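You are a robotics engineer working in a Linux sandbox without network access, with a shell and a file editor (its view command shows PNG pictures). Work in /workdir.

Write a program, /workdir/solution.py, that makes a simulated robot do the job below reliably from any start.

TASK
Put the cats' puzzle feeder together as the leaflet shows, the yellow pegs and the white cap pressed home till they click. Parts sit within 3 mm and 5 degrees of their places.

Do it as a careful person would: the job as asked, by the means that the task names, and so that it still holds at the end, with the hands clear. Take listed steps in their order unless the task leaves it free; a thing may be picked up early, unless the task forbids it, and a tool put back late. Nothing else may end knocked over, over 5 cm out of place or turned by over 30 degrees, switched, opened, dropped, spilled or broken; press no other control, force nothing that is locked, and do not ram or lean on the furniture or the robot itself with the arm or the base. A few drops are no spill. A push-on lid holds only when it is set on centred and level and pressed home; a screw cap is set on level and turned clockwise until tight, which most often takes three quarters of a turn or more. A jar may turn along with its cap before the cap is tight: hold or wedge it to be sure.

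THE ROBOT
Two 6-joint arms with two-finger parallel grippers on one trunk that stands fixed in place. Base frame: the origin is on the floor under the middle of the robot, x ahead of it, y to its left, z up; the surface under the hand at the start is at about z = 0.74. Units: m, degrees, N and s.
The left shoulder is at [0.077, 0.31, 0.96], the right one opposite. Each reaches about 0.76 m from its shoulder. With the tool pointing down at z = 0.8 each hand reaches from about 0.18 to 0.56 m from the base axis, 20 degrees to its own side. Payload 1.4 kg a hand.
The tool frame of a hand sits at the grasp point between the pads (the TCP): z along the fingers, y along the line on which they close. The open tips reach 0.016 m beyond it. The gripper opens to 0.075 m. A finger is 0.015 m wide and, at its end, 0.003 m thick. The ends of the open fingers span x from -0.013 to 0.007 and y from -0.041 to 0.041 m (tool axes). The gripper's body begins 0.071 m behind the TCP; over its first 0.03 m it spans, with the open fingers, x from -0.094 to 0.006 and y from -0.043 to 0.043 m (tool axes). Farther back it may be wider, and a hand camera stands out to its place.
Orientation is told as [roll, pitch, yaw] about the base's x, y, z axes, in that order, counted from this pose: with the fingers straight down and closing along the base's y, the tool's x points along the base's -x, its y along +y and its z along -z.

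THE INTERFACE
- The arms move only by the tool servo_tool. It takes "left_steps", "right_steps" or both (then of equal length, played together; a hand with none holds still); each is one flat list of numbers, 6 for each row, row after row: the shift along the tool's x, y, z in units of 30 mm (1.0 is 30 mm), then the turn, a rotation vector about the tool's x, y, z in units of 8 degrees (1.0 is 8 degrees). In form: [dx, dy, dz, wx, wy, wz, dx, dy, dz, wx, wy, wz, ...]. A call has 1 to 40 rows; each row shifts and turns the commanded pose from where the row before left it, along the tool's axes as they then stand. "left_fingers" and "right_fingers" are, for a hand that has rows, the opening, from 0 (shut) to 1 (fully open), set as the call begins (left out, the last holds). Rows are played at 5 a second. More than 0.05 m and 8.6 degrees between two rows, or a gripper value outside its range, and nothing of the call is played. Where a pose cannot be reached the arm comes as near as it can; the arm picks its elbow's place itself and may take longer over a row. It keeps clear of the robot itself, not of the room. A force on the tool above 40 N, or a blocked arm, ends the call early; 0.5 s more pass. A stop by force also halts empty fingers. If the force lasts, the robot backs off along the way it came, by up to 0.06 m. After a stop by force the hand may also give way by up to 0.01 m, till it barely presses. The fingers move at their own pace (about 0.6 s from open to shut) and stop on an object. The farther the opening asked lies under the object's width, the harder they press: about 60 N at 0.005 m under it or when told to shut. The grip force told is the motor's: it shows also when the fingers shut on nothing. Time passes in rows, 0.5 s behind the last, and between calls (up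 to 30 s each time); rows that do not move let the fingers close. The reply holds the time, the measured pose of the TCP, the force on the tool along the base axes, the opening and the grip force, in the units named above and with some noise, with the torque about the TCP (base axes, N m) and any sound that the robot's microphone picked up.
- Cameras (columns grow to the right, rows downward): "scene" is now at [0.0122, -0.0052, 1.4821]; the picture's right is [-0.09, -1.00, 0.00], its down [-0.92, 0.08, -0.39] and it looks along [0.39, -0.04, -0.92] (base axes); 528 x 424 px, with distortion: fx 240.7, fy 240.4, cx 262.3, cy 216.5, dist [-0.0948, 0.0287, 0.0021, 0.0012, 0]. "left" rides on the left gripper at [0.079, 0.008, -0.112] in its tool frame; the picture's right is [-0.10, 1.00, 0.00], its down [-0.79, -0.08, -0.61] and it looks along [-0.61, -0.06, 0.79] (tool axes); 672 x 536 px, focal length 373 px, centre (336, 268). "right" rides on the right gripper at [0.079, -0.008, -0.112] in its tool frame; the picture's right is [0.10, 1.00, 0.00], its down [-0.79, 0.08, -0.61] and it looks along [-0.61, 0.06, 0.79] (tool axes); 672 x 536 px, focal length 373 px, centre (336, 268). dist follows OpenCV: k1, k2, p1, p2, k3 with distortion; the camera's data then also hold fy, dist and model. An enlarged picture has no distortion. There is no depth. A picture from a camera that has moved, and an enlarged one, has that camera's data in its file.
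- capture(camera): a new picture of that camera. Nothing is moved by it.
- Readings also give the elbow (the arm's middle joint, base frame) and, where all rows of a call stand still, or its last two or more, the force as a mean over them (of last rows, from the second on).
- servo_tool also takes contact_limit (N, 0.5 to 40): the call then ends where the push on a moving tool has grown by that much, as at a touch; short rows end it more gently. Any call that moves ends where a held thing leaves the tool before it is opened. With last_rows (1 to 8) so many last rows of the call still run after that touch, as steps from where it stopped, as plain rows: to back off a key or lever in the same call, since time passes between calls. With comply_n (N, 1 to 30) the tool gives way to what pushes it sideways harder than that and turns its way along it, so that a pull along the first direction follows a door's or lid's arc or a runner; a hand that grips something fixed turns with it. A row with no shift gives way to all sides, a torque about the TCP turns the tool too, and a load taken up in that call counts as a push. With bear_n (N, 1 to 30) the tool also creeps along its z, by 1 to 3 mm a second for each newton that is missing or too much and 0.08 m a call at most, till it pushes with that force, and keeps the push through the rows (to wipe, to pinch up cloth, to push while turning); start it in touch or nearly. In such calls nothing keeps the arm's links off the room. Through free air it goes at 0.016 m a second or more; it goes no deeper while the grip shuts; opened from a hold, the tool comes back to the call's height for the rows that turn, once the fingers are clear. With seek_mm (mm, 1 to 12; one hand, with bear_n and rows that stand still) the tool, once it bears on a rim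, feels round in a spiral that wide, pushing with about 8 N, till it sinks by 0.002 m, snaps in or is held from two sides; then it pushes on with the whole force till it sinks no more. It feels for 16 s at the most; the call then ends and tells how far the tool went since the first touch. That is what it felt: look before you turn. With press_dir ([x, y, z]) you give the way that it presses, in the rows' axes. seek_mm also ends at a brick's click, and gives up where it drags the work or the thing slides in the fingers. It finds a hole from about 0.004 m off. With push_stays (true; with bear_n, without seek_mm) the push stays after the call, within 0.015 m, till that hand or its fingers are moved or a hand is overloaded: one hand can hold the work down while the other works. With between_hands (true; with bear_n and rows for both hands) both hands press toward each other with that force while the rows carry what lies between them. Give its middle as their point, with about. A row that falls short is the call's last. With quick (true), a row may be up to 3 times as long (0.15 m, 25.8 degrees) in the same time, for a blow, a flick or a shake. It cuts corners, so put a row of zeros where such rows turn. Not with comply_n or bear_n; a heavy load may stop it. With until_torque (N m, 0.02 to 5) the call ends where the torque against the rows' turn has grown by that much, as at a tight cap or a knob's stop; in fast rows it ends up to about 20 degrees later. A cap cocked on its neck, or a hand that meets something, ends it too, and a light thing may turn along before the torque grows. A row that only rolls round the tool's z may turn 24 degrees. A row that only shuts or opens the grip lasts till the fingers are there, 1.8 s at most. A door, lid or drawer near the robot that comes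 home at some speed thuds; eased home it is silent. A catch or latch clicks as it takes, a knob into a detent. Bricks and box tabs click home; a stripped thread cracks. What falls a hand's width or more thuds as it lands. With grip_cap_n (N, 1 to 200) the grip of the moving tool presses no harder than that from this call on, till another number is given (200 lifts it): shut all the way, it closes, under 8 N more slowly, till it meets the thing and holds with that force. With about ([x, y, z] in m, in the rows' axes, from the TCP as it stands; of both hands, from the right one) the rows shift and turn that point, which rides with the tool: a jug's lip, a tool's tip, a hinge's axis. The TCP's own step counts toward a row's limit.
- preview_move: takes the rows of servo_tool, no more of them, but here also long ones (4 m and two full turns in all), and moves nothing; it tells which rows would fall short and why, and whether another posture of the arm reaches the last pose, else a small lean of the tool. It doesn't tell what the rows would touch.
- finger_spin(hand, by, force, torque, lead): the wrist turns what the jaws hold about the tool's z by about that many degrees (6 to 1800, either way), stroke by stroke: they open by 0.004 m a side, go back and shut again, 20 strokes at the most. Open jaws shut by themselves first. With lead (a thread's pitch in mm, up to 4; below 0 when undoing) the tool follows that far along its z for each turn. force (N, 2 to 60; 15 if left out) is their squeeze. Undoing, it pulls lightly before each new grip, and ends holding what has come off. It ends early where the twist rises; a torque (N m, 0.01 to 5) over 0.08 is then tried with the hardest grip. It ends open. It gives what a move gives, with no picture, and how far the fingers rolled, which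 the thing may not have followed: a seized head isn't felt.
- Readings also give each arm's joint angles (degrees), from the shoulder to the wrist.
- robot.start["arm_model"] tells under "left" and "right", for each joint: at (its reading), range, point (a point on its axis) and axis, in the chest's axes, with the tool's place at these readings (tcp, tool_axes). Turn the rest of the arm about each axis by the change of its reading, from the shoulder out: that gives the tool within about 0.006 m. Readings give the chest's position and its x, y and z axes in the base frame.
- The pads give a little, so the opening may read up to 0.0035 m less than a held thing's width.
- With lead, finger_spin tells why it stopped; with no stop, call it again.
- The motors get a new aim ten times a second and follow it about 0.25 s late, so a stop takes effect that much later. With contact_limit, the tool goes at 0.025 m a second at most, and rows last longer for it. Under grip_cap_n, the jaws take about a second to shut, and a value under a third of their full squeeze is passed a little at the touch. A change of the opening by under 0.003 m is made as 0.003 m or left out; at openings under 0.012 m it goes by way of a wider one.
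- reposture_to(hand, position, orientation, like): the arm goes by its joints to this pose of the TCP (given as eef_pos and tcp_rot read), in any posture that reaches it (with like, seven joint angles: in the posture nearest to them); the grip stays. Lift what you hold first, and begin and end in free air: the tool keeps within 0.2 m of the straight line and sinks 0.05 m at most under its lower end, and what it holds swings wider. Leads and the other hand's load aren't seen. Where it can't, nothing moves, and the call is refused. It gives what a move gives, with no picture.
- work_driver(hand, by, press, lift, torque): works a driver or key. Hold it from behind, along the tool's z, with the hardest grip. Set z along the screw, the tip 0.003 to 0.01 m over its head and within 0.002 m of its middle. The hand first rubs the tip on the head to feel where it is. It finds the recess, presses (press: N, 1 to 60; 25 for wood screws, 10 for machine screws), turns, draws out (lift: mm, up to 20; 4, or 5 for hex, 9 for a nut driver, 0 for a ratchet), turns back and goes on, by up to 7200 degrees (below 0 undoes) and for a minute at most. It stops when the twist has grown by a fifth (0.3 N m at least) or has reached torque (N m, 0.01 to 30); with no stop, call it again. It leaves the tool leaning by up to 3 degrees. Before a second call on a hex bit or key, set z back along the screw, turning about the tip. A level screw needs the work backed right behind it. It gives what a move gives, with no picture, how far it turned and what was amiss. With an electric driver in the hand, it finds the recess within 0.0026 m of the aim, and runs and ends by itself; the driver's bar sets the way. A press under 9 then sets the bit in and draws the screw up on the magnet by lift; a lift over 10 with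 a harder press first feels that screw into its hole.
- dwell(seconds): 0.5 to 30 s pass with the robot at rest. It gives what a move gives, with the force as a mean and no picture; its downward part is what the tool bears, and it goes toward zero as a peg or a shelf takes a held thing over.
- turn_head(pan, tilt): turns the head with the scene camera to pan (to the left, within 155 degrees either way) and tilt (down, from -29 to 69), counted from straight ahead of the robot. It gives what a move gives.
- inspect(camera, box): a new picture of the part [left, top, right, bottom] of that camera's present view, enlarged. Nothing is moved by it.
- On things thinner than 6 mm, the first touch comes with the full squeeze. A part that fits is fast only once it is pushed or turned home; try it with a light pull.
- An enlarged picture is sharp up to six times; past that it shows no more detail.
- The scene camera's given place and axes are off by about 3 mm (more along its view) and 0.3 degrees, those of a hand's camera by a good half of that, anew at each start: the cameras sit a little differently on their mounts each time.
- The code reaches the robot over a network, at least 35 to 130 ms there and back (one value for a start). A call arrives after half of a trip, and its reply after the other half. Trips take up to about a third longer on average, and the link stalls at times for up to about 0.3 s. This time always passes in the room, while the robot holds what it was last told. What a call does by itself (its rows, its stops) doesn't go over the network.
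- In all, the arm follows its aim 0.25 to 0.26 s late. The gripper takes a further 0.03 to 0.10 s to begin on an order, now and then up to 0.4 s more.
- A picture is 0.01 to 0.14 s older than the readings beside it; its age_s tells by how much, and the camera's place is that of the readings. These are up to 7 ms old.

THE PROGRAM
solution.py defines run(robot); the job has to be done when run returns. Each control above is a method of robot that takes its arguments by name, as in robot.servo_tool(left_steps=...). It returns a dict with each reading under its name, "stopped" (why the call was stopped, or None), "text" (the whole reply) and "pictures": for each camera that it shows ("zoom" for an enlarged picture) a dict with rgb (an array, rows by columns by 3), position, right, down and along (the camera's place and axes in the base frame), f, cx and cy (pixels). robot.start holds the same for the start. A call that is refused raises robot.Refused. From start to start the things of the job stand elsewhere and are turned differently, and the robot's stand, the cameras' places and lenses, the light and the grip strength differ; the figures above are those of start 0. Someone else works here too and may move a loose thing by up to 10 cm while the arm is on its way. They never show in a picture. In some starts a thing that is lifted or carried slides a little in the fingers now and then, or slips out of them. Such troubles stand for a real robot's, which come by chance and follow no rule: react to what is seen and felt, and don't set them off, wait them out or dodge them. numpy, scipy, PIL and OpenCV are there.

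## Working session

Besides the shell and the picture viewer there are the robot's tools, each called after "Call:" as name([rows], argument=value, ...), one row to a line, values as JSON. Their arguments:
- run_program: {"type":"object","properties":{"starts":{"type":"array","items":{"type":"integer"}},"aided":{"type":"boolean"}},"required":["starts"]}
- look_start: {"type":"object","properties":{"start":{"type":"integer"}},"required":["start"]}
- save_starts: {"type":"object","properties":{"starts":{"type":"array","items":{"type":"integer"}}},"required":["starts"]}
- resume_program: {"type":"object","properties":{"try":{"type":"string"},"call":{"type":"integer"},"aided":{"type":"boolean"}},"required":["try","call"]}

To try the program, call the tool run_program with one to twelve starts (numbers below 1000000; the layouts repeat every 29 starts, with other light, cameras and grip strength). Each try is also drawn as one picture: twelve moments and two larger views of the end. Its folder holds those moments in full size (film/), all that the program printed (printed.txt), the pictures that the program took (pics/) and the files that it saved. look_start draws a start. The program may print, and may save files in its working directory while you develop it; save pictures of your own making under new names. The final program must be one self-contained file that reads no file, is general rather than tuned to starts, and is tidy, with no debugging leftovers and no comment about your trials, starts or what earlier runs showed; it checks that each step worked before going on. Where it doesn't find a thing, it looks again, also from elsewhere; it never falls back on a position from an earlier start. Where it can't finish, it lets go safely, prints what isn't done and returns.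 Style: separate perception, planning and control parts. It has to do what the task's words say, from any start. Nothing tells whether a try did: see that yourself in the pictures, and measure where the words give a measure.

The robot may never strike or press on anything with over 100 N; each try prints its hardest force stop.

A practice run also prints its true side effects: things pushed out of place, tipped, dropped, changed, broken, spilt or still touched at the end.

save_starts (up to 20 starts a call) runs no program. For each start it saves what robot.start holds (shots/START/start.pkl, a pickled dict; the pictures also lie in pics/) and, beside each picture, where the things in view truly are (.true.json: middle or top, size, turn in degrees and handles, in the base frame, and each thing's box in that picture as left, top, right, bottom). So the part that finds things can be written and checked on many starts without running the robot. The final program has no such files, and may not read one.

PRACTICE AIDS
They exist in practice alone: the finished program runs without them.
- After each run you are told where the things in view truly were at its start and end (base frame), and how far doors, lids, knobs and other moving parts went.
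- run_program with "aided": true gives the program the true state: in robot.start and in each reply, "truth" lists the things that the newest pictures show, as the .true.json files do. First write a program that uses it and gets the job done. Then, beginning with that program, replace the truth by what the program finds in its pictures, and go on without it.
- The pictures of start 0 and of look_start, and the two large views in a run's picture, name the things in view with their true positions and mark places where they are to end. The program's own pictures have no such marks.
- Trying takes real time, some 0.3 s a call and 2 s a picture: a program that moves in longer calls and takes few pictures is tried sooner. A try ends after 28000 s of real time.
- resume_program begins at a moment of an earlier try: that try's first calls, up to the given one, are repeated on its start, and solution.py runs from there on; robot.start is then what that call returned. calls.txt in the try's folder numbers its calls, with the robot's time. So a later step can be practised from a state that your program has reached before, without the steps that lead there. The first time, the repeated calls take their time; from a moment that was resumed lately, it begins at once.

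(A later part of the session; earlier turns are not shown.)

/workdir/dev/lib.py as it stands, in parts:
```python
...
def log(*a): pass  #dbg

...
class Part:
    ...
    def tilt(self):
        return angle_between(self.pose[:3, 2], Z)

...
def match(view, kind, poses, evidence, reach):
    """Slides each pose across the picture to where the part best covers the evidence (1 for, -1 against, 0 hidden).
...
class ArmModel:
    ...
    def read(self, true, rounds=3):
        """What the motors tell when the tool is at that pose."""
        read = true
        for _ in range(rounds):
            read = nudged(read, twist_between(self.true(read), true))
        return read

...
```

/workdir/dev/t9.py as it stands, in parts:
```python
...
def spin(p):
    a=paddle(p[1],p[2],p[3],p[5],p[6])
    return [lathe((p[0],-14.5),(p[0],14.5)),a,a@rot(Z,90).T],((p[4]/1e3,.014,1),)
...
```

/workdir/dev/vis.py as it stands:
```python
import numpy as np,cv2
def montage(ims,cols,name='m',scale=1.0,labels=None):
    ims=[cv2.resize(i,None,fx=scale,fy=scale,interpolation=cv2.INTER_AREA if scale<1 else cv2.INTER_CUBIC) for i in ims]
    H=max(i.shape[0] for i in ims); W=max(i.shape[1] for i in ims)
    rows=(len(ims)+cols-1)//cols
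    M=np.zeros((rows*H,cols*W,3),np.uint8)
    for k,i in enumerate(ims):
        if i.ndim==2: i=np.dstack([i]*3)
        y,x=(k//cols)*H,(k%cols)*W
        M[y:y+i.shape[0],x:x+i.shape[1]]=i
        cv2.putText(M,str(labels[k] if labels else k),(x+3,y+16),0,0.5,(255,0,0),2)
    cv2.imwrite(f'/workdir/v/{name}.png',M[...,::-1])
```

View /workdir/v/m.png

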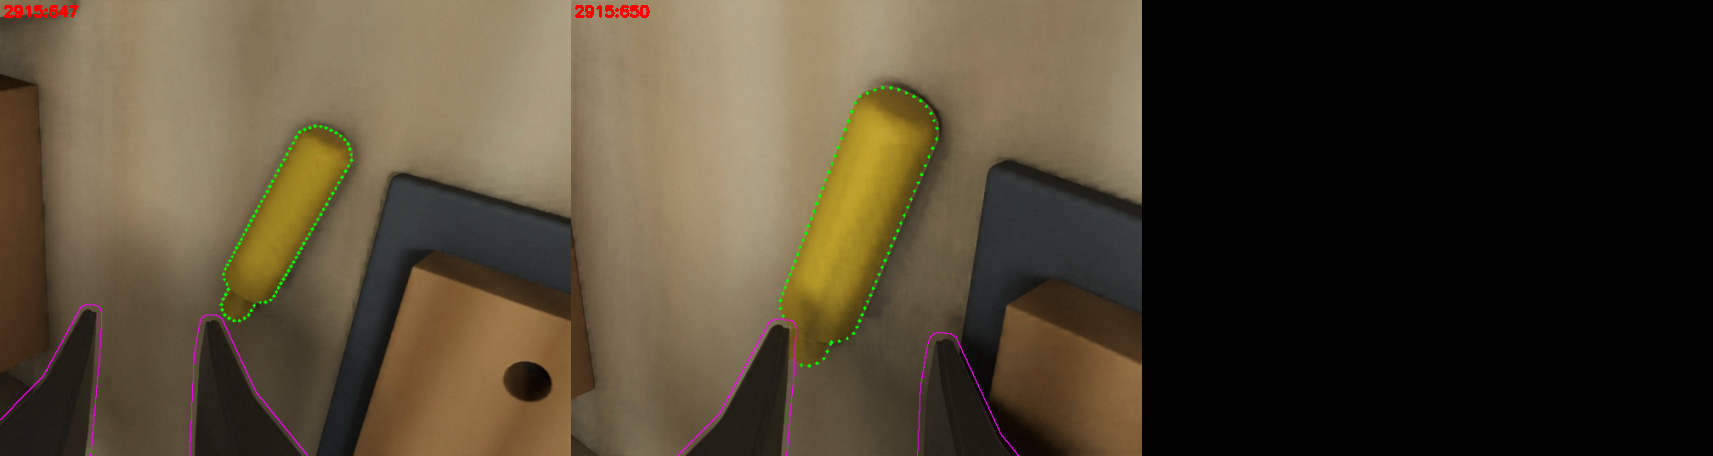

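```bash
cd /workdir && sed -n 1,330p src/g_planning.py
```

```text
# ======================================================================================================================
# Planning: room to move
# ======================================================================================================================

TIP_POINTS = surface_points(finger_pieces(1, 0, FINGER[:3]), 0.0035)
SHANK_POINTS = surface_points(finger_pieces(1, 0, FINGER[2:]), 0.008)
BODY_POINTS = surface_points([PALM] + WRIST_AND_CAMERA, 0.014)
HULL_POINTS = surface_points(hand_pieces(OPEN) + WRIST_AND_CAMERA, 0.035)
AXLE_POINTS = surface_points([AXLE_PIECE], 0.003)
LENS = np.array([0.079, 0, -0.112])
RELEASE = 0.016  # by how much the fingers open to let go
NO_WAY = -1000.0  # the merit of what can't be done; what is easy has a merit near zero


def paired(points, width):
    """Points of one finger, for both fingers at that opening."""
    one = points + width / 2 * Y
    return np.vstack([one, one * (1, -1, 1)])


def hand_points(width):
    return np.vstack([paired(TIP_POINTS, width), paired(SHANK_POINTS, width), BODY_POINTS])


def backed(tool, distance):
    return shifted(tool, -distance * tool[..., :3, 2])


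def way_in(tool):
    """The direction from which the fingers come down on both sides of a part: up, as far as their planes allow."""
    return unit(Z - tool[..., 2:3, 1] * tool[..., :3, 1])


class Relief:
    """A map of how high the things on the table reach."""
    LOW, GRAIN, SHAPE = np.array([-0.2, -0.9]), 0.002, (600, 900)

    def __init__(self, boxes, clouds):
        heights = np.full(self.SHAPE, TABLE, np.float32)
        for box in sorted(boxes, key=lambda b: b[:, 2].max()):
            cv2.fillConvexPoly(heights, cv2.convexHull(np.int32(np.stack(self.cells(box)[::-1], 1))), box[:, 2].max())
        for cloud in clouds:
            np.maximum.at(heights, self.cells(cloud), cloud[:, 2])
        self.maps = {0: cv2.morphologyEx(heights, cv2.MORPH_CLOSE, np.ones((3, 3)))}

    @classmethod
    def of(cls, scene, without=None):
        parts = [seat.within(scene.board) for seat in scene.seated] + [p for p in scene.loose if p is not without]
        return cls(scene.supports() + scene.walls, [apply(scene.board, AXLE_POINTS)] + [p.skin() for p in parts])

    def cells(self, points):
        return tuple(np.clip(np.rint((points[..., k] - self.LOW[k]) / self.GRAIN), 0, self.SHAPE[k] - 1).astype(int)
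                     for k in (0, 1))

    def above(self, points, margin=0):
        """How high each point is above the highest thing within the margin round it."""
        if margin not in self.maps:
            self.maps[margin] = cv2.dilate(self.maps[0], np.ones([2 * round(margin / self.GRAIN) + 1] * 2))
        return points[..., 2] - self.maps[margin][self.cells(points)]

    def room(self, tools, points, margin=0):
        """For each pose of a tool, the least height of its points."""
        return self.above(apply(tools, points), margin).min(-1)

    def landed(self, tool, width):
        """A tool's pose, drawn back on its way in as far as its fingertips would be sunk."""
        up = way_in(tool)
        return shifted(tool, max(-self.room(tool, paired(TIP_POINTS, width)), 0) / up[2] * up)

    def outlines(self):
        """Points round the things on the table."""
        contours = cv2.findContours(np.uint8(self.maps[0] > TABLE + 0.002), cv2.RETR_EXTERNAL, cv2.CHAIN_APPROX_NONE)[0]
        cells = np.vstack([contour[::3, 0, ::-1] for contour in contours])
        return np.c_[self.LOW + cells * self.GRAIN, np.full(len(cells), TABLE)]

    def body_room(self, tools, width):
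        """The room to spare under a hand, its fingertips left out."""
        return np.minimum(self.room(tools, paired(SHANK_POINTS, width), 0.004) - 0.002,
                          self.room(tools, BODY_POINTS, 0.008) - 0.003)


def room_merit(room, plenty):
    return np.where(room > 0, -0.8 * ramp(room, plenty, 0) ** 2, NO_WAY)


def trunk_room(read):
    """How far a hand stays clear of the robot's plate and of the pillars under its shoulders, for read poses."""
    x, y, z = np.moveaxis(apply(read, HULL_POINTS), -1, 0)
    plate = np.maximum(np.maximum(x - 0.166, np.abs(y) - 0.448), z - 0.854)
    pillars = np.maximum(np.hypot(x, np.abs(y) - 0.3) - 0.1, z - 1.0)
    return np.minimum(plate, pillars).min(-1)


def posture_merit(model, tools, lift=0.05, load=0.3, spare=0.0):
    """Rates tool poses by the reach to spare, there, higher up and farther out, and by the wrist's lever for a push."""
    read = model.read(tools, 1)
    q, margin = solve_arm(read, model.side)
    beyond = shifted(read, lift * Z + spare * unit(from_shoulder(model.side, read[..., :3, 3])))
    margin = np.minimum(margin, solve_arm(beyond, model.side)[1] + 2)
    lever = np.linalg.norm((arm_frames(q, model.side)[0][..., 3, :] - read[..., :3, 3])[..., :2], axis=-1)
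    merit = (-ramp(margin, 13, 2) ** 2 - 0.6 * ramp(q[..., 2], STEADY_ELBOW + 10, STEADY_ELBOW - 12) ** 2
             - load * (lever / 0.11) ** 2 - 0.15 * (q[..., 5] / 90) ** 2)
    return np.where(margin > 2, merit + room_merit(trunk_room(read) - 0.008, 0.025), NO_WAY)


def attainable(q):
    """Joint angles brought within their ranges."""
    low = np.maximum(JOINT_RANGE[:, 0], np.where(np.arange(6) == 2, STRAIGHT_ELBOW, -np.inf))
    return np.clip(q, low, JOINT_RANGE[:, 1])


def joint_way(side, start, goal):
    """Poses on the way from one read pose to another on which the joints turn evenly."""
    first, last = (attainable(solve_arm(end, side)[0]) for end in (start, goal))
    for count in itertools.count(2):
        poses = forward(np.linspace(first, last, count), side)
        distance, angle = gap(poses[:-1], poses[1:])
        if distance.max() < 0.035 and angle.max() < 7.5:
            return poses


def elbow_angle(side, read):
    return solve_arm(read, side)[0][..., 2]


def stations(side, ends, level, back):
    """Poses over the ends of a way: at a level at least and, where they are far out, drawn back by some way."""
    out = from_shoulder(side, ends[:, :3, 3])
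    drawn = np.clip(np.linalg.norm(out, axis=1, keepdims=True) - 0.48, 0, back)
    return shifted(ends, np.maximum(level - ends[:, 2, 3:], 0) * Z - drawn * unit(out))


def clear_stations(model, ends, relief, points):
    """The nearest stations between which a hand's points pass clear of everything; else the farthest in reach."""
    bent = np.minimum(elbow_angle(model.side, model.read(ends, 2)) - 0.5, STEADY_ELBOW)
    room = np.minimum(relief.room(ends, points, 0.006) - 0.002, 0.008)
    found = ends
    levels = np.arange(ends[:, 2, 3].min(), 1.05, 0.012)
    for level, back in sorted(itertools.product(levels, (0, 0.03, 0.06, 0.1)), key=sum):
        poses = stations(model.side, ends, level, back)
        reads, legs = model.read(poses, 2), np.linspace(ends, poses, 7)
        if np.all(elbow_angle(model.side, reads) > bent) and np.all(relief.room(legs, points, 0.006) > room):
            found, way = poses, joint_way(model.side, *reads)
            trunk = trunk_room(way)
            if relief.room(model.true(way), points, 0.02).min() > 0.022 and trunk.min() >= min(0.005, *trunk[[0, -1]]):
                break
    return found


def facing(side, point, tilt, spin):
    """A tool's axes, tilted forward from straight down toward a point and spun about the fingers."""
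    return rot(Z, heading(point - shoulder(side))) @ rot(Y, -np.asarray(tilt)) @ rot(Z, spin) @ DOWN


def vantage(model, relief, point, distance, spin=0, least_tilt=0):
    """A pose from which the hand's camera sees a point at about that distance beyond the fingers; or None."""
    tools = backed(pose(facing(model.side, point, np.arange(least_tilt, 50, 5), spin), point), distance)
    fit = (posture_merit(model, tools, 0.03, 0) > -0.5) & (relief.room(tools, hand_points(OPEN), 0.02) > 0.035)
    return tools[np.argmax(fit)] if fit.any() else None


# ======================================================================================================================
# Planning: grips
# ======================================================================================================================

GRIP = np.dtype([("tool", float, (4, 4)), ("width", float), ("bite", float), ("merit", float), ("family", "U60"),
                 ("seats", bool), ("gives", bool)])
ALL_ROUND = range(0, 360, 15)
# The hand's turns about a lying peg with which it reaches far across it.
STEEP = [spin + roll for spin in (0, 180) for roll in (-41, -38, -35, -30, 30, 35, 38, 41)]


def grips_at(point, width, bites, closing=Y, spins=ALL_ROUND, period=15, step=10, merit=0.0, seats=False, gives=False):
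    """The grips at a point of a part (in millimetres), from all round the line on which the fingers close.

    A bite is how far beyond the TCP that point lies. The grips of a family differ only by the part's symmetry.
    seats and gives tell whether they leave the part free to be seated, or to be taken by the other hand.
    """
    records = []
    for bite, pitch in itertools.product(bites, range(-180, 180, step)):
        tool = backed(pose(turn_onto(Y, closing) @ rot(Y, -pitch) @ DOWN, np.array(point) / 1000), bite / 1000)
        records += [(turned @ tool, width / 1000, bite / 1000, merit - 0.08 * (bite - bites[0]),
                     str((*np.int32([*point, *closing * 9]).tolist(), bite, pitch, spin % period)),
                     seats and abs(pitch) <= 30, gives) for spin, turned in zip(spins, pose(rot(Z, spins)))]
    return records


def tunnel_grips():
    turned = dict(spins=(0, 180), period=180)
    records = []
    for y in (-14, 0, 14):
        records += grips_at((0, y, -3), 53, [8], X, merit=-0.02 * abs(y), seats=True, gives=y != 0, **turned)
    for x, z in ((0, 25), (-23, 8), (23, 8)):
        records += grips_at((x, 0, z), 56, [8], merit=-0.5, seats=x == 0, **turned)
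    for y, sign in itertools.product((-1, 1), repeat=2):
        for spoke in rot(Y, range(0, -181, -30)) @ X:  # on the wall
            records += grips_at(25 * spoke + (0, 21 * y, 2.5), 3.3, [10], sign * spoke, merit=-0.5, gives=True,
                                **turned)
        for spoke in rot(Y, (-36, -144)) @ X:  # from the arch to the opposite foot
            records += grips_at((0, 17 * y, 2.5) - 3.3 * spoke, 59.5, [6], sign * spoke, merit=-0.7, **turned)
    return records


def grip_table(records):
    return np.array(records, GRIP).view(np.recarray)


GRIPS = {
    CUP: grip_table(grips_at((0, 0, 8), 46, [8], seats=True)),
    LID: grip_table(grips_at((0, 0, 7), 15, [9], seats=True) + grips_at((0, 0, -6), 48, [10], merit=-0.8, gives=True)),
    TUNNEL: grip_table(tunnel_grips()),
    PEG: grip_table(grips_at((0, 0, 17), 15, [10, 13], seats=True)
                    + grips_at((0, 0, 6), 15.5, [10, 13], step=5, merit=-0.1)
                    + grips_at((0, 0, -9), 16, [10, 13], step=5, gives=True)
                    + grips_at((0, 0, -3), 16, [10, 13], merit=-0.15, gives=True)
                    + grips_at((0, 0, -25), 9, [10, 12], merit=-1.2, gives=True)
                    + [grip for z in (-9, 6, 17) for grip in grips_at((0, 0, z), 15.5, [15.5], spins=STEEP, merit=-0.2)]
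                    + [grip for end in (Z, -Z) for grip in grips_at((0, 0, 0), 58, [11], end, [0], step=5, merit=-0.5)
                       + grips_at((0, 0, 0), 58, [13], end, [0], step=2, merit=-0.7)]),
    SPINNER: grip_table(grips_at((0, 0, 9), 22, [8, 11], period=90, seats=True)
                        + grips_at((28, 0, -5), 4, [10], spins=range(0, 360, 90), period=90, merit=-0.5, gives=True)),
    CAP: grip_table(grips_at((0, 0, 4), 18, [11, 13], seats=True) + grips_at((0, 0, 0), 18, [9, 12], merit=-0.1)
                    + grips_at((0, 0, -3), 18, [9, 12], merit=-0.1)),
}
SKINS = {kind: KDTree(kind.skin) for kind in KINDS}

# How a part may be set down: what points up in its frame, by how much that may be off, and the turnovers still due.
RESTS = {CUP: [(Z, 20, 0), (X, 20, 1)], LID: [(Z, 35, 0)], TUNNEL: [(rot(X, -23) @ Z, 17, 0), (Y, 15, 1)],
         PEG: [(X, 35, 0)], SPINNER: [(Z, 35, 0), (X, 25, 1)], CAP: [(Z, 24, 0), (X, 24, 1)]}


def levelled(part):
    """A part's pose; a round one is spun so that its y is level."""
    if part.kind.period:
        return part.pose
    return pose(rot(Z, heading(part.pose[:3, 2])) @ rot(Y, part.tilt), part.position)


def touches(kind, tools, points):
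    """Whether a hand's points meet a part, for each pose of the tool in the part's frame."""
    return np.isfinite(SKINS[kind].query(apply(tools, points), distance_upper_bound=0.0026)[0]).any(-1)


def rest_merit(kind, rotations):
    """Rates the orientations in which a part might be let go on the table."""
    x, y, z = np.abs(rotations[..., 2, 0]), np.abs(rotations[..., 2, 1]), rotations[..., 2, 2]
    up = np.stack([x, y, z] if kind is TUNNEL else [np.hypot(x, y), 0 * z, z], -1)
    offs = [(angle_between(up, rest) / tolerance, due) for rest, tolerance, due in RESTS[kind]]
    return np.max([np.where(off < 1, -0.7 * off ** 2 - 3 * due, NO_WAY) for off, due in offs], 0)


def lower_finger(part, tools):
    """For each of the two fingers, whether it lies well below the other beside a part that can roll away from it."""
    return (np.multiply.outer((1, -1), tools[..., 2, 1]) < -0.35) & (part.kind is PEG and part.tilt > 45)


def gripped(part, tool, grip):
    """A part in the tool's frame, once the fingers have shut on it and brought it into line."""
    held = inverse(tool) @ part.pose
    bite = apply(held @ grip.tool, grip.bite * Z)
    held = turned_about(held, bite, turn_onto((held @ grip.tool)[:3, 1], Y))
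    return Part(part.kind, shifted(held, -bite[1] * Y), shaded=True)


def motion_onto(part, other):
    """The motion that takes a part to another's place with the least turn that its symmetry allows."""
    rotation = turn_onto(part.pose[:3, 2], other.pose[:3, 2])
    if part.kind.period:
        turns = other.pose[:3, :3] @ rot(Z, range(0, 360, part.kind.period)) @ part.pose[:3, :3].T
        rotation = max(turns, key=np.trace)
    return pose(rotation, other.position - rotation @ part.position)


def landing_miss(foot, entry, eye):
    """How far beside its entry a part's foot stands, going by the line of sight on which it was seen."""
    return (foot + (foot - eye) * (entry[2] - foot[2]) / (foot[2] - eye[2])) - entry


# ======================================================================================================================
# Planning: how a part gets to its seat
# ======================================================================================================================

@dataclass(eq=False)
class Move:
    """A pose for one hand's tool."""
    merit: float = NO_WAY
    side: str = None
    tool: np.ndarray = None

    def __bool__(self):
        return bool(self.merit > NO_WAY / 2)


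@dataclass(eq=False)
class Pick(Move):
    """Taking a part: with which grip, how far the fingers are open before, and how far they scoop it along y."""
    part: Part = None
    grip: np.record = None
    opening: float = OPEN
    scoop: float = 0.0


class Seating(Move):
    """The pose in which the held part is seated."""


class PutDown(Move):
    """The pose in which the held part is let go on the table."""


@dataclass(eq=False)
class Handover(Move):
    """The pose in which the held part is offered, and how the other hand takes it."""
    taking: Pick = None


def best_of(sort, side, merits, tools):
    return sort(merits.max(), side, tools[np.argmax(merits)]) if len(merits) else sort()


def by_merit(move):
    return move.merit


def other_side(side):
    return "left" if side == "right" else "right"


class Planner:
    """Plans the way of one loose part to one seat: directly, through the other hand, or by way of the table."""
```

```bash
cd /workdir && sed -n 1,125p src/c_things.py
```

```text
# ======================================================================================================================
# Models: the feeder and its parts
# ======================================================================================================================

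def ring(radius, z, count=32, middle=(0, 0)):
    a = (np.arange(count) + 0.5) * 2 * np.pi / count
    return np.c_[middle[0] + radius * np.cos(a), middle[1] + radius * np.sin(a), np.full(count, z)]


def lathe(*profile, middle=(0, 0), count=32):
    """A convex round piece from (radius, height) pairs in millimetres."""
    return np.vstack([ring(r / 1000, z / 1000, count, middle) for r, z in profile])


def prism(corners, half_length):
    """A convex piece from (x, z) corners in millimetres, drawn out along y."""
    return np.array([(x, y, z) for x, z in corners for y in (-half_length, half_length)]) / 1000


def surface_points(pieces, spacing):
    """Points all over the faces of convex pieces, about that far apart, with the pieces' corners."""
    points = []
    for piece in pieces:
        for a, b, c in piece[ConvexHull(piece).simplices]:
            count = int(max(np.linalg.norm(b - a), np.linalg.norm(c - a), np.linalg.norm(c - b)) / spacing * 1.5) + 1
            i, j = np.tril_indices(count + 1)
            points.append(a + np.outer(count - i, b - a) / count + np.outer(j, c - a) / count)
    points = np.vstack(list(pieces) + points)
    return points[np.unique(np.rint(points / spacing), axis=0, return_index=True)[1]]


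def tunnel_pieces():
    arc = np.radians(np.linspace(0, 180, 13))
    wall = [[(r * np.cos(a), 2.5 + r * np.sin(a)) for r in (23.2, 26.5)] for a in arc]
    pieces = [prism(a + b, 28) for a, b in zip(wall[:-1], wall[1:])]
    for s in (1, -1):
        pieces.append(prism([(s * x, z) for x in (23.2, 26.5) for z in (-17, 2.5)], 28))
        pieces.append(prism([(s * x, z) for x, z in ((17.5, -17), (26.5, -17), (17.5, -12), (23.2, -8))], 28))
    return pieces + [lathe((1.8, -29), (3.5, -27), (3.5, -17), middle=(s * 0.0215, 0), count=16) for s in (1, -1)]


def spinner_pieces():
    paddle = np.vstack([block((-38, -1, -13.5), (38, 1, 2.6)), block((-37, -2, -13.5), (37, 2, 2.6)),
                        block((-37, -1, -14.5), (37, 1, 3.6))])
    return [lathe((11.1, -14.5), (11.1, 14.5)), paddle, paddle @ rot(Z, 90)]


@dataclass(eq=False)
class Kind:
    """A sort of part. Its frame lies in the middle of its bounding box, with z up as it sits on the feeder."""
    name: str
    pieces: list  # convex pieces
    colour: tuple  # hue, hue tolerance, least saturation; None for white
    area: float  # the least area that it shows
    depth: float  # how far it goes in or on
    capture: float  # from how far off its chamfers lead it in
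    clicks: bool = False
    rims: tuple = ()  # circles: radius, height, facing up (1) or down (-1), darker (1) or lighter (-1) within
    period: int = 0  # the turn about z after which it looks the same; 0 for round parts

    def __post_init__(self):
        self.skin = surface_points(self.pieces, 0.003)
        self.faces = [np.unique(ConvexHull(piece).equations.round(7), axis=0) for piece in self.pieces]
        self.radius = np.linalg.norm(self.skin, axis=1).max()
        self.bottom = self.skin[:, 2].min()


CUP = Kind("cup", [lathe((21.5, -18), (23, -16.5), (23, 18))], (180, 22, 0.42), 16e-4, 0.014, 0.002,
           rims=((0.0197, 0.018, 1, 1),))
LID = Kind("lid", [lathe((18, -14.5), (19.5, -7.2)), lathe((24, -7.2), (24, -4.3), (23, -3.4)),
                   lathe((7.5, -4), (7.3, 12), (5, 14.5))], (21, 7, 0.46), 12e-4, 0.0075, 0.002)
TUNNEL = Kind("tunnel", tunnel_pieces(), (102, 28, 0.35), 12e-4, 0.012, 0.002, period=180)
PEG = Kind("peg", [lathe((3.3, -29), (4.5, -27), (4.5, -17)), lathe((8, -17), (7.2, 26.8), (5.2, 29))],
           (49, 7, 0.58), 5e-4, 0.012, 0.0015, clicks=True)
SPINNER = Kind("spinner", spinner_pieces(), (219, 20, 0.45), 12e-4, 0.040, 0.002,
               rims=((0.0046, 0.014, 1, 1), (0.0046, -0.014, -1, 1)), period=90)
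CAP = Kind("cap", [lathe((9, -9), (9, 7), (8.4, 8.4), (7, 9))], None, 2e-4, 0.010, 0.0015, clicks=True,
           rims=((0.0043, -0.009, -1, 1), (0.009, -0.009, -1, -1), (0.0085, 0.0083, 1, -1)))
KINDS = (CUP, LID, TUNNEL, PEG, SPINNER, CAP)

# The board's frame lies under its middle, with x along the row of wells.
BOARD_HALF, BOARD_TOP = np.array([0.15, 0.10]), 0.026
WELLS = [(-0.09, 0.055), (0.0, 0.055), (0.09, 0.055)]
PEG_HOLES = [(-0.028, -0.022), (0.024, -0.022), (-0.028, -0.074), (0.024, -0.074)]
TUNNEL_HOLES = [(-0.1215, -0.048), (-0.0785, -0.048)]
AXLE = (0.098, -0.046)
WELL_RADIUS, PEG_HOLE_RADIUS, TUNNEL_HOLE_RADIUS = 0.0237, 0.00475, 0.00395
AXLE_PIECE = lathe((4, 26), (4, 65), (3, 66), middle=AXLE, count=16)
BOARD_PIECE = box_corners((*-BOARD_HALF, 0), (*BOARD_HALF, BOARD_TOP))

TABLE, TABLE_WIDTH = 0.74, 1.2

# The trays that the parts come on; the larger one bears a rack for the pegs and a stand for the tunnel.
CUP_TRAY = [block((-125, -80, 0), (125, 80, 6))]
SPINNER_TRAY = [block((-125, -85, 0), (125, 85, 6)), block((-110, 37, 6), (110, 65, 20)),
                block((50, -72, 6), (110, 2, 20))]


@dataclass(eq=False)
class Part:
    """A part at a pose."""
    kind: Kind
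    pose: np.ndarray
    score: float = 1.0
    sunk: float = -1.0  # how much of its foot is hidden in a hole
    shaded: bool = False  # between the fingers, none of its faces is bright

    @property
    def position(self):
        return self.pose[:3, 3]

    @property
    def tilt(self):
        return angle_between(self.pose[:3, 2], Z)

    @property
    def on_pins(self):
        """Whether it is so upright that its pins will stand in holes."""
        return self.kind in (PEG, TUNNEL) and self.tilt < 15

    @property
    def foot(self):
        return apply(self.pose, self.kind.bottom * Z)

    @property
```

```bash
cd /workdir && sed -n 330,560p src/g_planning.py
```

```text
    """Plans the way of one loose part to one seat: directly, through the other hand, or by way of the table."""
    PUT_DOWN_COST = 2.5
    MEETINGS = [(x, 0, z) for x in (0.30, 0.37) for z in (0.86, 0.90)]

    def __init__(self, scene, part, seat, models):
        self.scene, self.part, self.kind, self.models = scene, part, part.kind, models
        self.seat = seat.within(scene.board)
        self.relief, self.ground = Relief.of(scene, part), Relief(scene.supports(), [])
        self.handover_cost = 1.0 if self.kind is PEG else 3.5
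        self.seating_merits = {}

    def finger_gap(self, tools, widths, sign):
        """How far from the part one finger finds room; under zero where it has to scoop the part aside.

        A finger that would open downward slides along what the part lies on instead.
        """
        outward, up = sign * tools[:, :3, 1], way_in(tools)
        sliding = outward - np.minimum(outward[:, 2:], 0) / up[:, 2:] * up
        shut = shifted(tools, widths[:, None] / 2 * outward)
        free = [self.relief.room(shifted(shut, out * sliding), TIP_POINTS * (1, sign, 1)) > 0.0003
                for out in np.arange(-5, 19) / 1000]
        return (np.cumprod(free, 0).sum(0) - 6) / 1000

    def picks(self, side, skew):
        """The best way to pick the part up for each family of grips, with the fingers that far askew."""
        part = replace(self.part, pose=levelled(self.part))
        grips, tools = GRIPS[self.kind], part.pose @ GRIPS[self.kind].tool
        keep = (np.abs(tools[:, 2, 1]) < (0.67 if self.kind is PEG else 0.55)) & (tools[:, 2, 2] < -0.45)
        grips, tools = grips[keep], tools[keep]
        bites = tools[:, :3, 3] + grips.bite[:, None] * tools[:, :3, 2]
        tools = turned_about(tools, bites, rot(Z, skew))
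        upper = part.skin()[part.skin()[:, 2] > part.position[2]]
        keep = posture_merit(self.models[side], tools) > NO_WAY / 2
        grips, tools = grips[keep], tools[keep]
        roll, buried = np.abs(tools[:, 2, 1]), np.mean(self.relief.above(upper) < -0.004)
        merits = (grips.merit - 3 * roll ** 2 - ramp(roll, 0.58, 0.66) - 6 * buried
                  - abs(skew) / 40 * (1 + 4 * roll + 2 * (grips.width > 0.05)))
        gaps = np.array([self.finger_gap(tools, grips.width, sign) for sign in (1, -1)])
        spare = gaps.sum(0)
        merits -= (1.4 * np.sum(ramp(gaps, 0.011, -0.005) ** 2, 0) + ramp(spare, 0.012, 0.004)) * (1 + abs(skew) / 20)
        places = gaps - np.minimum(spare / 3, 0.0035)
        places = np.minimum(places, np.maximum(0.007, 0.009 - places[::-1]))
        lower = lower_finger(part, tools)
        places = np.select([lower, lower[::-1]], [0.006, np.minimum(places, 0.0025)], places)
        merits[np.any(lower & (gaps < 0.001), 0)] = NO_WAY
        openings, scoops = grips.width + places.sum(0), np.subtract(*np.minimum(places + 0.003, 0))
        merits[(spare < 0.004) | (gaps.min(0) < -0.0055) | (openings > OPEN)] = NO_WAY
        centred = shifted(tools, (places[0] - places[1])[:, None] / 2 * tools[:, :3, 1])
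        merits += posture_merit(self.models[side], centred, load=0.15)
        best = {}
        for k in np.argsort(-merits)[:np.sum(merits > NO_WAY / 2)]:
            if grips.family[k] in best and best[grips.family[k]].merit >= merits[k]:
                continue
            landed = self.ground.landed(centred[k], openings[k])
            room = self.relief.body_room(landed, openings[k])  # at need, its margins are given up
            merit = merits[k] + room_merit(room + 0.003, 0.018) - 1.2 * ramp(room, 0.001, -0.003)
            way = inverse(part.pose) @ shifted(tools[k], np.outer([0, 0.008, 0.016, 0.03], way_in(tools[k])))
            if (merit > best.get(grips.family[k], Move()).merit + 1e-6 and merit > NO_WAY / 2
                    and not touches(self.kind, way, hand_points(grips.width[k] + 0.009 + abs(skew) / 3000)).any()):
                best[grips.family[k]] = Pick(merit, side, centred[k], part, grips[k], openings[k], scoops[k])
        return list(best.values())

    def pressing_merit(self, side, tools):
        """The soft arm presses a part home by aiming well below it, and that pose has to be open to it, too."""
        if not self.kind.clicks:
            return 0.0
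        return np.maximum(posture_merit(self.models[side], pushing_aim(tools, side, 27), 0, 0), -1.2)

    def pick_to_press(self):
        """The pick with which a part that stands in its seat is best pressed home."""
        picks = [pick for side in SIDE for pick in self.picks(side, 0) if pick.grip.seats]
        return max(picks, default=Pick(), key=lambda pick: pick.merit + self.pressing_merit(pick.side, pick.tool)
                   + posture_merit(self.models[pick.side], pick.tool, load=0.9))

    def seating(self, side, held, width):
        """How a hand seats the part that it holds (given in the tool's frame)."""
        tools = self.seat.pose @ pose(rot(Z, range(0, 360, self.kind.period or 10))) @ inverse(held.pose)
        load = 0.9 if self.kind.clicks else 0.4
        merits = posture_merit(self.models[side], tools, self.kind.depth + 0.04, load, 0.014)
        tools, merits = tools[merits > NO_WAY / 2], merits[merits > NO_WAY / 2]
        merits += self.pressing_merit(side, tools)
        tips = np.vstack([paired(TIP_POINTS, width), paired(TIP_POINTS, width + RELEASE)])
        merits += room_merit(self.relief.room(tools, tips, 0.002) - 0.002 * self.kind.clicks, 0.003)
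        merits += room_merit(self.relief.body_room(tools, width + RELEASE), 0.015)
        entry = self.seat.entry
        sights = entry + np.linspace(0.15, 0.7, 20)[:, None] * (apply(tools, LENS) - entry)[:, None]
        merits -= 0.6 * (self.relief.above(sights, 0.004).min(-1, initial=1) < 0)
        return best_of(Seating, side, merits - NO_WAY ** 2 * (angle_between(held.pose[:3, 2], -Z) > 42), tools)

    def seating_merit(self, side, grip):
        if (side, grip.family) not in self.seating_merits:
            seating = self.seating(side, Part(self.kind, inverse(grip.tool)), grip.width) if grip.seats else Move()
            self.seating_merits[side, grip.family] = seating.merit
        return self.seating_merits[side, grip.family]

    def seating_grips(self, side):
        """The grips with which a hand seats the part well; their merit is that of seating it."""
        grips = GRIPS[self.kind][GRIPS[self.kind].seats].copy()
        grips.merit += [self.seating_merit(side, grip) for grip in grips]
        return grips[grips.merit > max(grips.merit.max() - 0.25, NO_WAY / 2)]

    def handover(self, side, held, width):
        """How a hand passes the part that it holds to the other hand."""
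        taker = other_side(side)
        grips = self.seating_grips(taker)
        giver = KDTree(np.vstack([hand_points(width), hand_points(width + RELEASE)]))
        takings = []
        for grip in grips:
            tool, points = held.pose @ grip.tool, hand_points(grip.width + RELEASE)
            swept = apply(backed(tool, np.array([[0], [0.03]])), points)
            space = giver.query(swept, distance_upper_bound=0.012)[0].min()
            if space > 0.005 and not touches(self.kind, grip.tool, hand_points(grip.width + 0.009)):
                takings.append(Pick(grip.merit - 0.8 * ramp(space, 0.012, 0.005), taker, tool, held, grip,
                                    min(grip.width + RELEASE, OPEN)))
        tilt, spin, lean = np.mgrid[-15:76:15, -105:106:15, 0:76:15].reshape(3, -1)
        offers = np.concatenate([pose(rot(X, -lean * SIDE[side]) @ facing(side, np.array(point), tilt, spin), point)
                                 for point in self.MEETINGS]) @ pose(position=-held.position)
        merits = self.meeting_merit(side, offers, width)
        offers, merits = offers[merits > NO_WAY / 2], merits[merits > NO_WAY / 2]
        best = Handover()
        for taking in sorted(takings, key=by_merit, reverse=True)[:24]:
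            totals = merits + taking.merit - self.handover_cost
            hopeful = totals > best.merit
            totals[hopeful] += self.meeting_merit(taker, offers[hopeful] @ taking.tool, taking.opening)
            if totals.max(initial=NO_WAY) > max(best.merit, NO_WAY / 2):
                best = Handover(totals.max(), side, offers[np.argmax(totals)], taking)
        return best

    def meeting_merit(self, side, tools, width):
        """Rates a hand's poses for a handover: within easy reach, low, and with its wrist on its own side."""
        margin = np.minimum(solve_arm(tools, side)[1], solve_arm(backed(tools, 0.06), side)[1])
        outward = apply(tools, (-0.04, 0, -0.17))[:, 1] * SIDE[side]
        merits = np.where((margin > 9) & (outward > 0.04) & (tools[:, 2, 2] < 0), 0.0, NO_WAY)
        fit = merits == 0
        merits[fit] = (room_merit(self.relief.room(tools[fit], hand_points(width)[::7], 0.02) - 0.02, 0.02)
                       - 0.5 * ramp(margin[fit], 25, 9) ** 2 - 0.3 * ramp(outward[fit], 0.12, 0.04)
                       - 2 * (tools[fit, 2, 3] - 0.85) + room_merit(trunk_room(tools[fit]) - 0.02, 0.02))
        return merits

    def free_spots(self, side):
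        """Clear places on the table, and how well they suit the hand that is to pick the part up again."""
        server = max(SIDE, key=lambda s: self.seating_grips(s).merit.max(initial=NO_WAY))
        fetcher = other_side(server) if self.kind is PEG else server
        spots = np.array(list(itertools.product(np.arange(0.27, 0.55, 0.025), np.arange(-0.5, 0.51, 0.025), [TABLE])))
        inland = [cv2.pointPolygonTest(np.float32(self.scene.table[:, :2]), spot[:2], True) for spot in spots.tolist()]
        merits = (-4 * np.abs(reach_to(fetcher, spots) - 0.33) - 8 * np.maximum(reach_to(side, spots) - 0.45, 0)
                  - 0.5 * ramp(np.array(inland), 0.13, 0.07) - 0.4 * (self.relief.above(spots, 0.08) < -0.002))
        crowded = self.relief.above(spots, round(self.kind.radius + 0.02, 2)) < -0.002
        merits[crowded | (np.array(inland) < 0.06)] = NO_WAY
        best = np.argsort(-merits)[:6]
        return spots[best], merits[best]

    def put_down(self, side, held, width, anyhow=False):
        """How a hand sets the part down where, and turned so that, it is easier to take; or just somehow."""
        yaw, tilt, roll = np.array(list(itertools.product(ALL_ROUND, range(-35, 51, 5), (-15, 0, 15)))).T
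        turns = pose(rot(Z, yaw) @ rot(Y, -tilt) @ rot(X, roll) @ DOWN)
        rests = rest_merit(self.kind, turns @ held.pose) - np.abs(roll) / 50 - self.PUT_DOWN_COST
        if anyhow:
            rests[(roll == 0) & (tilt % 15 == 0)] = 0
        turns, rests = turns[rests > NO_WAY / 2], rests[rests > NO_WAY / 2]
        feet = apply(turns, held.position)
        feet[:, 2] = apply(turns, held.skin())[..., 2].min(-1, initial=1)
        spots, spot_merits = self.free_spots(side)
        tools = shifted(turns, spots[:, None] - feet).reshape(-1, 4, 4)
        merits = np.add.outer(spot_merits, rests).ravel() + posture_merit(self.models[side], tools, load=0.1)
        tools, merits = tools[merits > NO_WAY / 2], merits[merits > NO_WAY / 2]
        merits += room_merit(self.relief.room(tools, paired(TIP_POINTS, width + RELEASE)) + 0.001, 0.002)
        merits += room_merit(self.relief.body_room(tools, width + RELEASE), 0.012)
        return best_of(PutDown, side, merits, tools)

    def onward(self, side, held, width):
        """The best next move with the part in a hand."""
        best = self.seating(side, held, width)
        covered = self.kind in (CUP, CAP) or (self.kind is PEG and width > 0.04)  # where the other hand would grip
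        if best.merit < -self.handover_cost and not covered:
            best = max(best, self.handover(side, held, width), key=by_merit)
        if best.merit < -self.PUT_DOWN_COST:
            best = max(best, self.put_down(side, held, width), key=by_merit)
        return best


def choose_pick(planners, failed):
    """The planner and the pick that promise the best way to the seat; picks like those that failed count less.

    A pick's merit counts twice, since one that fails may push the part out of reach.
    """
    best, best_merit = (None, Pick()), NO_WAY / 2
    for skews in ([0], [-18, 18], [-35, 35]):
        options = [(planner, pick) for planner in planners for side in SIDE for skew in skews
                   for pick in planner.picks(side, skew)]
        for (_, pick), tool in itertools.product(options, failed):
            distance, angle = gap(pick.tool, tool)
            pick.merit -= 0.8 * ramp(distance + angle / 1000, 0.06, 0.0)
        options.sort(key=lambda option: -option[1].merit)
        routes = [(Planner.seating, 0, [o for o in options if o[1].grip.seats]),
                  (Planner.handover, planners[0].handover_cost, [o for o in options if o[1].grip.gives][:10]),
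                  (Planner.put_down, Planner.PUT_DOWN_COST, options[:40])]
        for onward, cost, fitting in routes:
            for planner, pick in fitting:
                if 2 * pick.merit - cost > best_merit + 0.2:
                    held = Part(planner.kind, inverse(pick.grip.tool))
                    merit = 2 * pick.merit + onward(planner, pick.side, held, pick.grip.width).merit
                    if VERBOSE: print('   ', onward.__name__, pick.side, pick.grip.family, round(pick.merit, 2), round(merit, 2))  #dbg
                    if merit > best_merit:
                        best, best_merit = (planner, pick), merit
        if best_merit > -3 - max(skews) / 6:
            break
    return best


# ======================================================================================================================
# Planning: the order of work, and drawing the board near
# ======================================================================================================================

# Which hand usually seats each kind, and how far from its shoulder it does so with ease.
SERVERS = {CUP: ("left", 0.54), LID: ("left", 0.54), TUNNEL: ("right", 0.50), PEG: ("left", 0.50),
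           SPINNER: ("right", 0.51), CAP: ("right", 0.51)}

BOARD_DRAG = 0.125  # the radius at which the board's friction acts against turning


def next_seat(scene):
    """Of the seats that are due, one that a part stands in, or else the farthest; None once all is done."""
    return max(scene.due(), default=None, key=lambda seat: (
        scene.standing_in(seat) is not None, reach_to(SERVERS[seat.kind][0], seat.within(scene.board).position)))


def remoteness(boards, seated):
    """By how much the farthest empty seats lie beyond easy reach, for poses of the board."""
    beyond = [reach_to(SERVERS[seat.kind][0], apply(boards, seat.position)) - SERVERS[seat.kind][1]
              for seat in SEATS if seat not in seated]
```

```bash
cd /workdir && grep -h -A14 "PICK peg" runs/04[1-9]_*/log.txt runs/05[02]_*/log.txt >/dev/null; cat > dev/steep.py <<'E'
import glob,re,sys,collections
rows=[]
for f in sorted(glob.glob('/workdir/runs/04[1-9]_*/log.txt')+glob.glob('/workdir/runs/05[02-9]_*/log.txt')):
    L=open(f).read().split('\n')
    for i,l in enumerate(L):
        m=re.match(r'(\d+) PICK peg \[(.*?)\] t (\S+) merit (\S+) (\w+) r(\S+) tilt(\S+) spin(\S+) lean(\S+) m(\S+) el(\S+) (\(.*\)) w(\S+) scoop(\S+)',l)
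        if not m: continue
        res='ok'; steep=False; down=''
        for k in L[i+1:i+22]:
            if 'PICK' in k: res='replan'; break
            if ' near ' in k: steep=True
            if ' down ' in k or ' slow ' in k: down+=k.split(None,1)[1]
            if 'SETBACK' in k: res=k.split('SETBACK')[1][:40]; break
            if ' held peg' in k: break
        fam=eval(m[12]); end=abs(fam[5])>5
        rows.append((f.split('/')[-2],m[1],float(m[6]),m[7],m[8],steep,end,res,m[12],m[13],down,m[2]))
for name,sel in (('steep',lambda r:r[5]),('end',lambda r:r[6]),('plain',lambda r:not r[5] and not r[6])):
    print(name,collections.Counter(r[7] for r in rows if sel(r)))
for r in rows:
    if r[5] or r[6]: print(r[0],r[1],r[2],r[3],r[4],'END' if r[6] else 'STP',r[7],r[8],r[9],r[10] if r[7]!='ok' or r[2]>.66 else '')
E
python3 dev/steep.py | cut -c1-190
```

```text
steep Counter({'ok': 17, ' the right fingers shut to 0.0000 m inst': 1})
end Counter({'ok': 27, " the right hand doesn't see the peg wher": 1})
plain Counter({'ok': 443, 'replan': 25, ' the right fingers shut to 0.0000 m inst': 10, ' no peg can be reached': 9, ' the fingers have landed on something be': 8, " the right hand doesn't s
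041_start2005 571 0.63 36 5 END ok (0, 0, 0, 0, 0, 9, 13, 126, 0) 58+14 
041_start2010 541 0.69 42 92 STP ok (0, 0, -9, 0, 9, 0, 15.5, 100, 4) 16+8 down [1.1 -0.2 5.3]slow 14.80 [2.8 -0.7 3.8]
042_start2011 525 0.65 41 -81 STP ok (0, 0, 6, 0, 9, 0, 15.5, -60, 0) 16+8 
042_start2013 565 0.62 35 -5 END ok (0, 0, 0, 0, 0, 9, 11, 125, 0) 58+14 
042_start2014 563 0.6 35 -1 END ok (0, 0, 0, 0, 0, -9, 11, 125, 0) 58+14 
042_start2016 630 0.69 42 87 STP ok (0, 0, -9, 0, 9, 0, 15.5, -80, 11) 16+8 down [0.8 -0.8 -0.7]slow 13.30 [4.0 -1.4 -1.0]
042_start2018 605 0.62 40 -10 END ok (0, 0, 0, 0, 0, -9, 11, 130, 0) 58+14 
042_start2020 669 0.67 45 -56 STP ok (0, 0, 17, 0, 9, 0, 15.5, -60, 10) 16+8 down [2.1 -3.1 -1.4]slow 13.40 [3.4 -2.2 -1.5]
042_start2023 645 0.62 40 -22 END ok (0, 0, 0, 0, 0, -9, 11, 130, 0) 58+14 
042_start2025 518 0.6 35 4 END ok (0, 0, 0, 0, 0, -9, 11, 125, 0) 58+14 
042_start2026 506 0.67 46 -8 END ok (0, 0, 0, 0, 0, 9, 13, 136, 0) 58+14 
043_start2040 544 0.65 41 -82 STP ok (0, 0, 17, 0, 9, 0, 15.5, -60, 0) 16+8 
043_start2042 571 0.62 35 -5 END  the right hand doesn't see the peg wher (0, 0, 0, 0, 0, 9, 11, 125, 0) 58+14 
043_start2043 611 0.6 35 -1 END ok (0, 0, 0, 0, 0, -9, 11, 125, 0) 58+14 
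043_start2045 635 0.68 42 -91 STP ok (0, 0, -9, 0, 9, 0, 15.5, 100, 11) 16+8 down [-2.2 -0.9 1.8]slow 14.50 [0.5 -1.6 0.1]
043_start2047 542 0.62 40 -9 END ok (0, 0, 0, 0, 0, -9, 11, 130, 0) 58+14 
043_start2055 517 0.67 45 -9 END ok (0, 0, 0, 0, 0, 9, 11, 135, 0) 58+14 
044_start2063 581 0.63 36 5 END ok (0, 0, 0, 0, 0, 9, 13, 126, 0) 58+14 
044_start2068 528 0.67 41 72 STP ok (0, 0, 17, 0, 9, 0, 15.5, -60, 0) 16+8 down [2.4 0.1 0.9]slow 14.10 [4.2 0.3 -0.1]
045_start2100 542 0.61 35 -6 END ok (0, 0, 0, 0, 0, 9, 11, 125, 0) 58+14 
045_start2101 509 0.6 35 -1 END ok (0, 0, 0, 0, 0, -9, 11, 125, 0) 58+14 
046_start2127 585 0.66 41 -82 STP ok (0, 0, 17, 0, 9, 0, 15.5, -60, 0) 16+8 
046_start2132 740 0.68 42 87 STP ok (0, 0, -9, 0, 9, 0, 15.5, -80, 11) 16+8 down [-0.5 1.3 3.5]slow 14.50 [1.9 0.1 1.0]
046_start2134 640 0.61 30 -97 STP ok (0, 0, -9, 0, 9, 0, 13, 90, 0) 16+8 
046_start2136 908 0.47 20 -101 END ok (0, 0, 0, 0, 0, 9, 13, 110, 0) 58+14 
046_start2139 635 0.62 40 -22 END ok (0, 0, 0, 0, 0, -9, 11, 130, 0) 58+14 
046_start2141 571 0.61 35 4 END ok (0, 0, 0, 0, 0, -9, 11, 125, 0) 58+14 
046_start2142 589 0.66 45 -9 END ok (0, 0, 0, 0, 0, 9, 11, 135, 0) 58+14 
046_start2144 467 0.61 30 75 STP ok (0, 0, -9, 0, 9, 0, 10, -95, 0) 16+8 
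046_start2145 673 0.63 40 9 END ok (0, 0, 0, 0, 0, 9, 11, 130, 0) 58+14 
047_start2136 598 0.47 5 80 END ok (0, 0, 0, 0, 0, -9, 11, 95, 0) 58+14 
047_start2150 632 0.62 35 5 END ok (0, 0, 0, 0, 0, 9, 11, 125, 0) 58+14 
047_start2155 700 0.68 42 77 STP ok (0, 0, -9, 0, 9, 0, 15.5, 110, 7) 16+8 down [-0.1 1.5 0.2]slow 14.30 [3.9 -0.2 -0.1]
048_start2156 671 0.65 41 -82 STP ok (0, 0, 17, 0, 9, 0, 15.5, -60, 0) 16+8 
048_start2158 626 0.62 35 -5 END ok (0, 0, 0, 0, 0, 9, 11, 125, 0) 58+14 
048_start2159 549 0.6 35 -1 END ok (0, 0, 0, 0, 0, -9, 11, 125, 0) 58+14 
048_start2161 922 0.68 42 89 STP ok (0, 0, 17, 0, 9, 0, 15.5, -80, 11) 16+8 down [1.4 -0.9 0.6]slow 13.40 [0.6 0.3 -3.2]
048_start2171 599 0.66 45 -8 END ok (0, 0, 0, 0, 0, 9, 11, 135, 0) 58+14 
049_start2159 651 0.6 35 -1 END ok (0, 0, 0, 0, 0, -9, 11, 125, 0) 58+14 
052_start2910 711 0.65 41 -82 STP ok (0, 0, 17, 0, 9, 0, 15.5, -60, 0) 16+8 
052_start2912 702 0.62 35 -5 END ok (0, 0, 0, 0, 0, 9, 11, 125, 0) 58+14 
052_start2915 644 0.68 41 102 STP  the right fingers shut to 0.0000 m inst (0, 0, -9, 0, 9, 0, 15.5, -90, 11) 16+8 down [0.7 -2.6 -0.3]slow 0.00 [0.5 -1.7 -8.6]
052_start2917 597 0.62 30 -99 STP ok (0, 0, -9, 0, 9, 0, 13, 95, 0) 16+8 
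052_start2922 505 0.62 40 -22 END ok (0, 0, 0, 0, 0, -9, 11, 130, 0) 58+14 
052_start2925 519 0.66 45 -9 END ok (0, 0, 0, 0, 0, 9, 11, 135, 0) 58+14 
052_start2927 510 0.6 31 76 STP ok (0, 0, -9, 0, 9, 0, 10, -90, 0) 16+8 
```

```bash
cd /workdir && cat > solution.py <<'E'
import cv2, numpy as np
def run(robot):
    ims=[]
    for k in range(3):
        p=robot.inspect(camera="right",box=[200,150,520,410])["pictures"]["zoom"]
        ims.append(p["rgb"]); print(p["position"],p["along"])
        if k==0: robot.dwell(seconds=0.5)
        if k==1:
            r=robot.servo_tool(right_steps=[0]*18,right_fingers=0.0,grip_cap_n=6); print(r["text"])
    cv2.imwrite("seq.png",cv2.cvtColor(np.hstack(ims),cv2.COLOR_RGB2BGR))
E
python3 dev/lk.py 052_start2925 735 739 763 766 795 903
```

```text
(no output)
```

View /workdir/v/m.png

```text
read_image /workdir/v/m.png failed: ret.returncode=1, ret.stderr=b'convert: the picture is 4548x1416 pixels; each side may be at most 4096\n'
```

Call:
resume_program(try="052_start2915", call=653)

```text
start 2915: the program ran to its end; ended at 733 s after 5 calls; force stops 0; side effects: none; picture: runs/053_start2915/film.png
truly, at the start (base frame, m): puzzle board middle [0.501, -0.063, 0.773], turned -150.0 degrees; treat cup middle [0.478, 0.17, 0.764], turned 100.0 degrees; cup lid middle [0.326, 0.282, 0.754], turned 180.0 degrees; treat cup middle [0.525, 0.364, 0.758], turned 84.0 degrees; cup lid middle [0.589, 0.223, 0.76], turned -87.0 degrees; treat cup middle [0.628, 0.362, 0.758], turned -110.0 degrees; cup lid middle [0.566, 0.289, 0.76], turned 8.0 degrees; paw tunnel middle [0.678, -0.423, 0.777], turned -49.0 degrees; paddle spinner middle [0.576, -0.483, 0.76], turned 102.0 degrees; puzzle peg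 middle [0.407, -0.353, 0.747], turned 165.0 degrees; puzzle peg middle [0.482, -0.531, 0.753], turned 13.0 degrees; puzzle peg middle [0.602, -0.39, 0.777], turned 2.0 degrees; puzzle peg middle [0.725, -0.501, 0.748], turned -17.0 degrees; axle cap middle [0.37, -0.471, 0.749], turned 133.0 degrees; spinner board middle [0.573, -0.443, 0.75], turned -88.0 degrees; cup board middle [0.58, 0.225, 0.743], turned -90.0 degrees
truly, at the end (base frame, m): puzzle board middle [0.389, -0.028, 0.773], turned -178.0 degrees; treat cup middle [0.301, -0.086, 0.77], turned 62.0 degrees; cup lid middle [0.3, -0.086, 0.795], turned 132.0 degrees; treat cup middle [0.392, -0.082, 0.77], turned 63.0 degrees; cup lid middle [0.481, -0.081, 0.795], turned -126.0 degrees; treat cup middle [0.482, -0.081, 0.77], turned -176.0 degrees; cup lid middle [0.391, -0.082, 0.795], turned -8.0 degrees; paw tunnel middle [0.488, 0.022, 0.784], turned 2.0 degrees; paddle spinner middle [0.575, -0.483, 0.76], turned 102.0 degrees; puzzle peg middle [0.365, -0.007, 0.783], turned -63.0 degrees; puzzle peg middle [0.415, 0.047, 0.783], turned -23.0 degrees; puzzle peg middle [0.417, -0.005, 0.783], turned 53.0 degrees; puzzle peg middle [0.779, -0.514, 0.748], turned -16.0 degrees; axle cap middle [0.37, -0.471, 0.749], turned 133.0 degrees; spinner board middle [0.573, -0.443, 0.75], turned -88.0 degrees; kraft card bundle middle [0.9, -0.46, 0.757], turned -88.0 degrees
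[ 0.654  -0.579   0.8424] [ 0.4697  0.6276 -0.6208]
[ 0.6544 -0.5783  0.8431] [ 0.4699  0.6277 -0.6205]
time: 733.0
left_eef_pos: [0.1539, 0.5478, 1.0183]
left_tcp_rot: [-0.4, -9.8, 69.8]
left_force: [-0.1, 0.8, 0.2]
left_mean force: [0.32, 0.82, 0.38]
left_moment: [-0.01, 0.03, 0.01]
left_grip_width: 0.0293
left_grip_force: 0.0
left_joint angles: [-69.5, -0.3, 0.0, 95.3, 75.2, 89.7, 0.3]
left_elbow: [0.0657, 0.317, 1.2241]
right_eef_pos: [0.7193, -0.4963, 0.7464]
right_tcp_rot: [-39.8, -2.1, 89.5]
right_force: [-2.6, 0.4, 1.4]
right_mean force: [-1.66, 0.51, 1.41]
right_moment: [-0.01, -0.04, 0.0]
right_grip_width: 0.0
right_grip_force: 39.4
right_joint angles: [-15.8, 83.9, 0.0, 32.4, 25.2, 78.7, -100.5]
right_elbow: [0.332, -0.3769, 0.9878]
right joints allow a turn about the tool's z of: [10.0, -10.0]
chest position: [0.0, -0.0001, 0.96]
chest axes: [[1.0, 0.0, 0.0], [0.0, 1.0, 0.0], [0.0, 0.0, 1.0]]
head pan, tilt: [-0.1, 57.0]
[ 0.6538 -0.5777  0.835 ] [ 0.467   0.6285 -0.622 ]
```

```bash
cd /workdir && python3 -c "
import cv2
im=cv2.imread('runs/053_start2915/seq.png'); print(im.shape); cv2.imwrite('v/a.png',cv2.resize(im,None,fx=1500/im.shape[1],fy=1500/im.shape[1],interpolation=cv2.INTER_AREA))"; python3 dev/lk.py 052_start2925 739 766 795 903
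```

```text
(536, 2016, 3)
```

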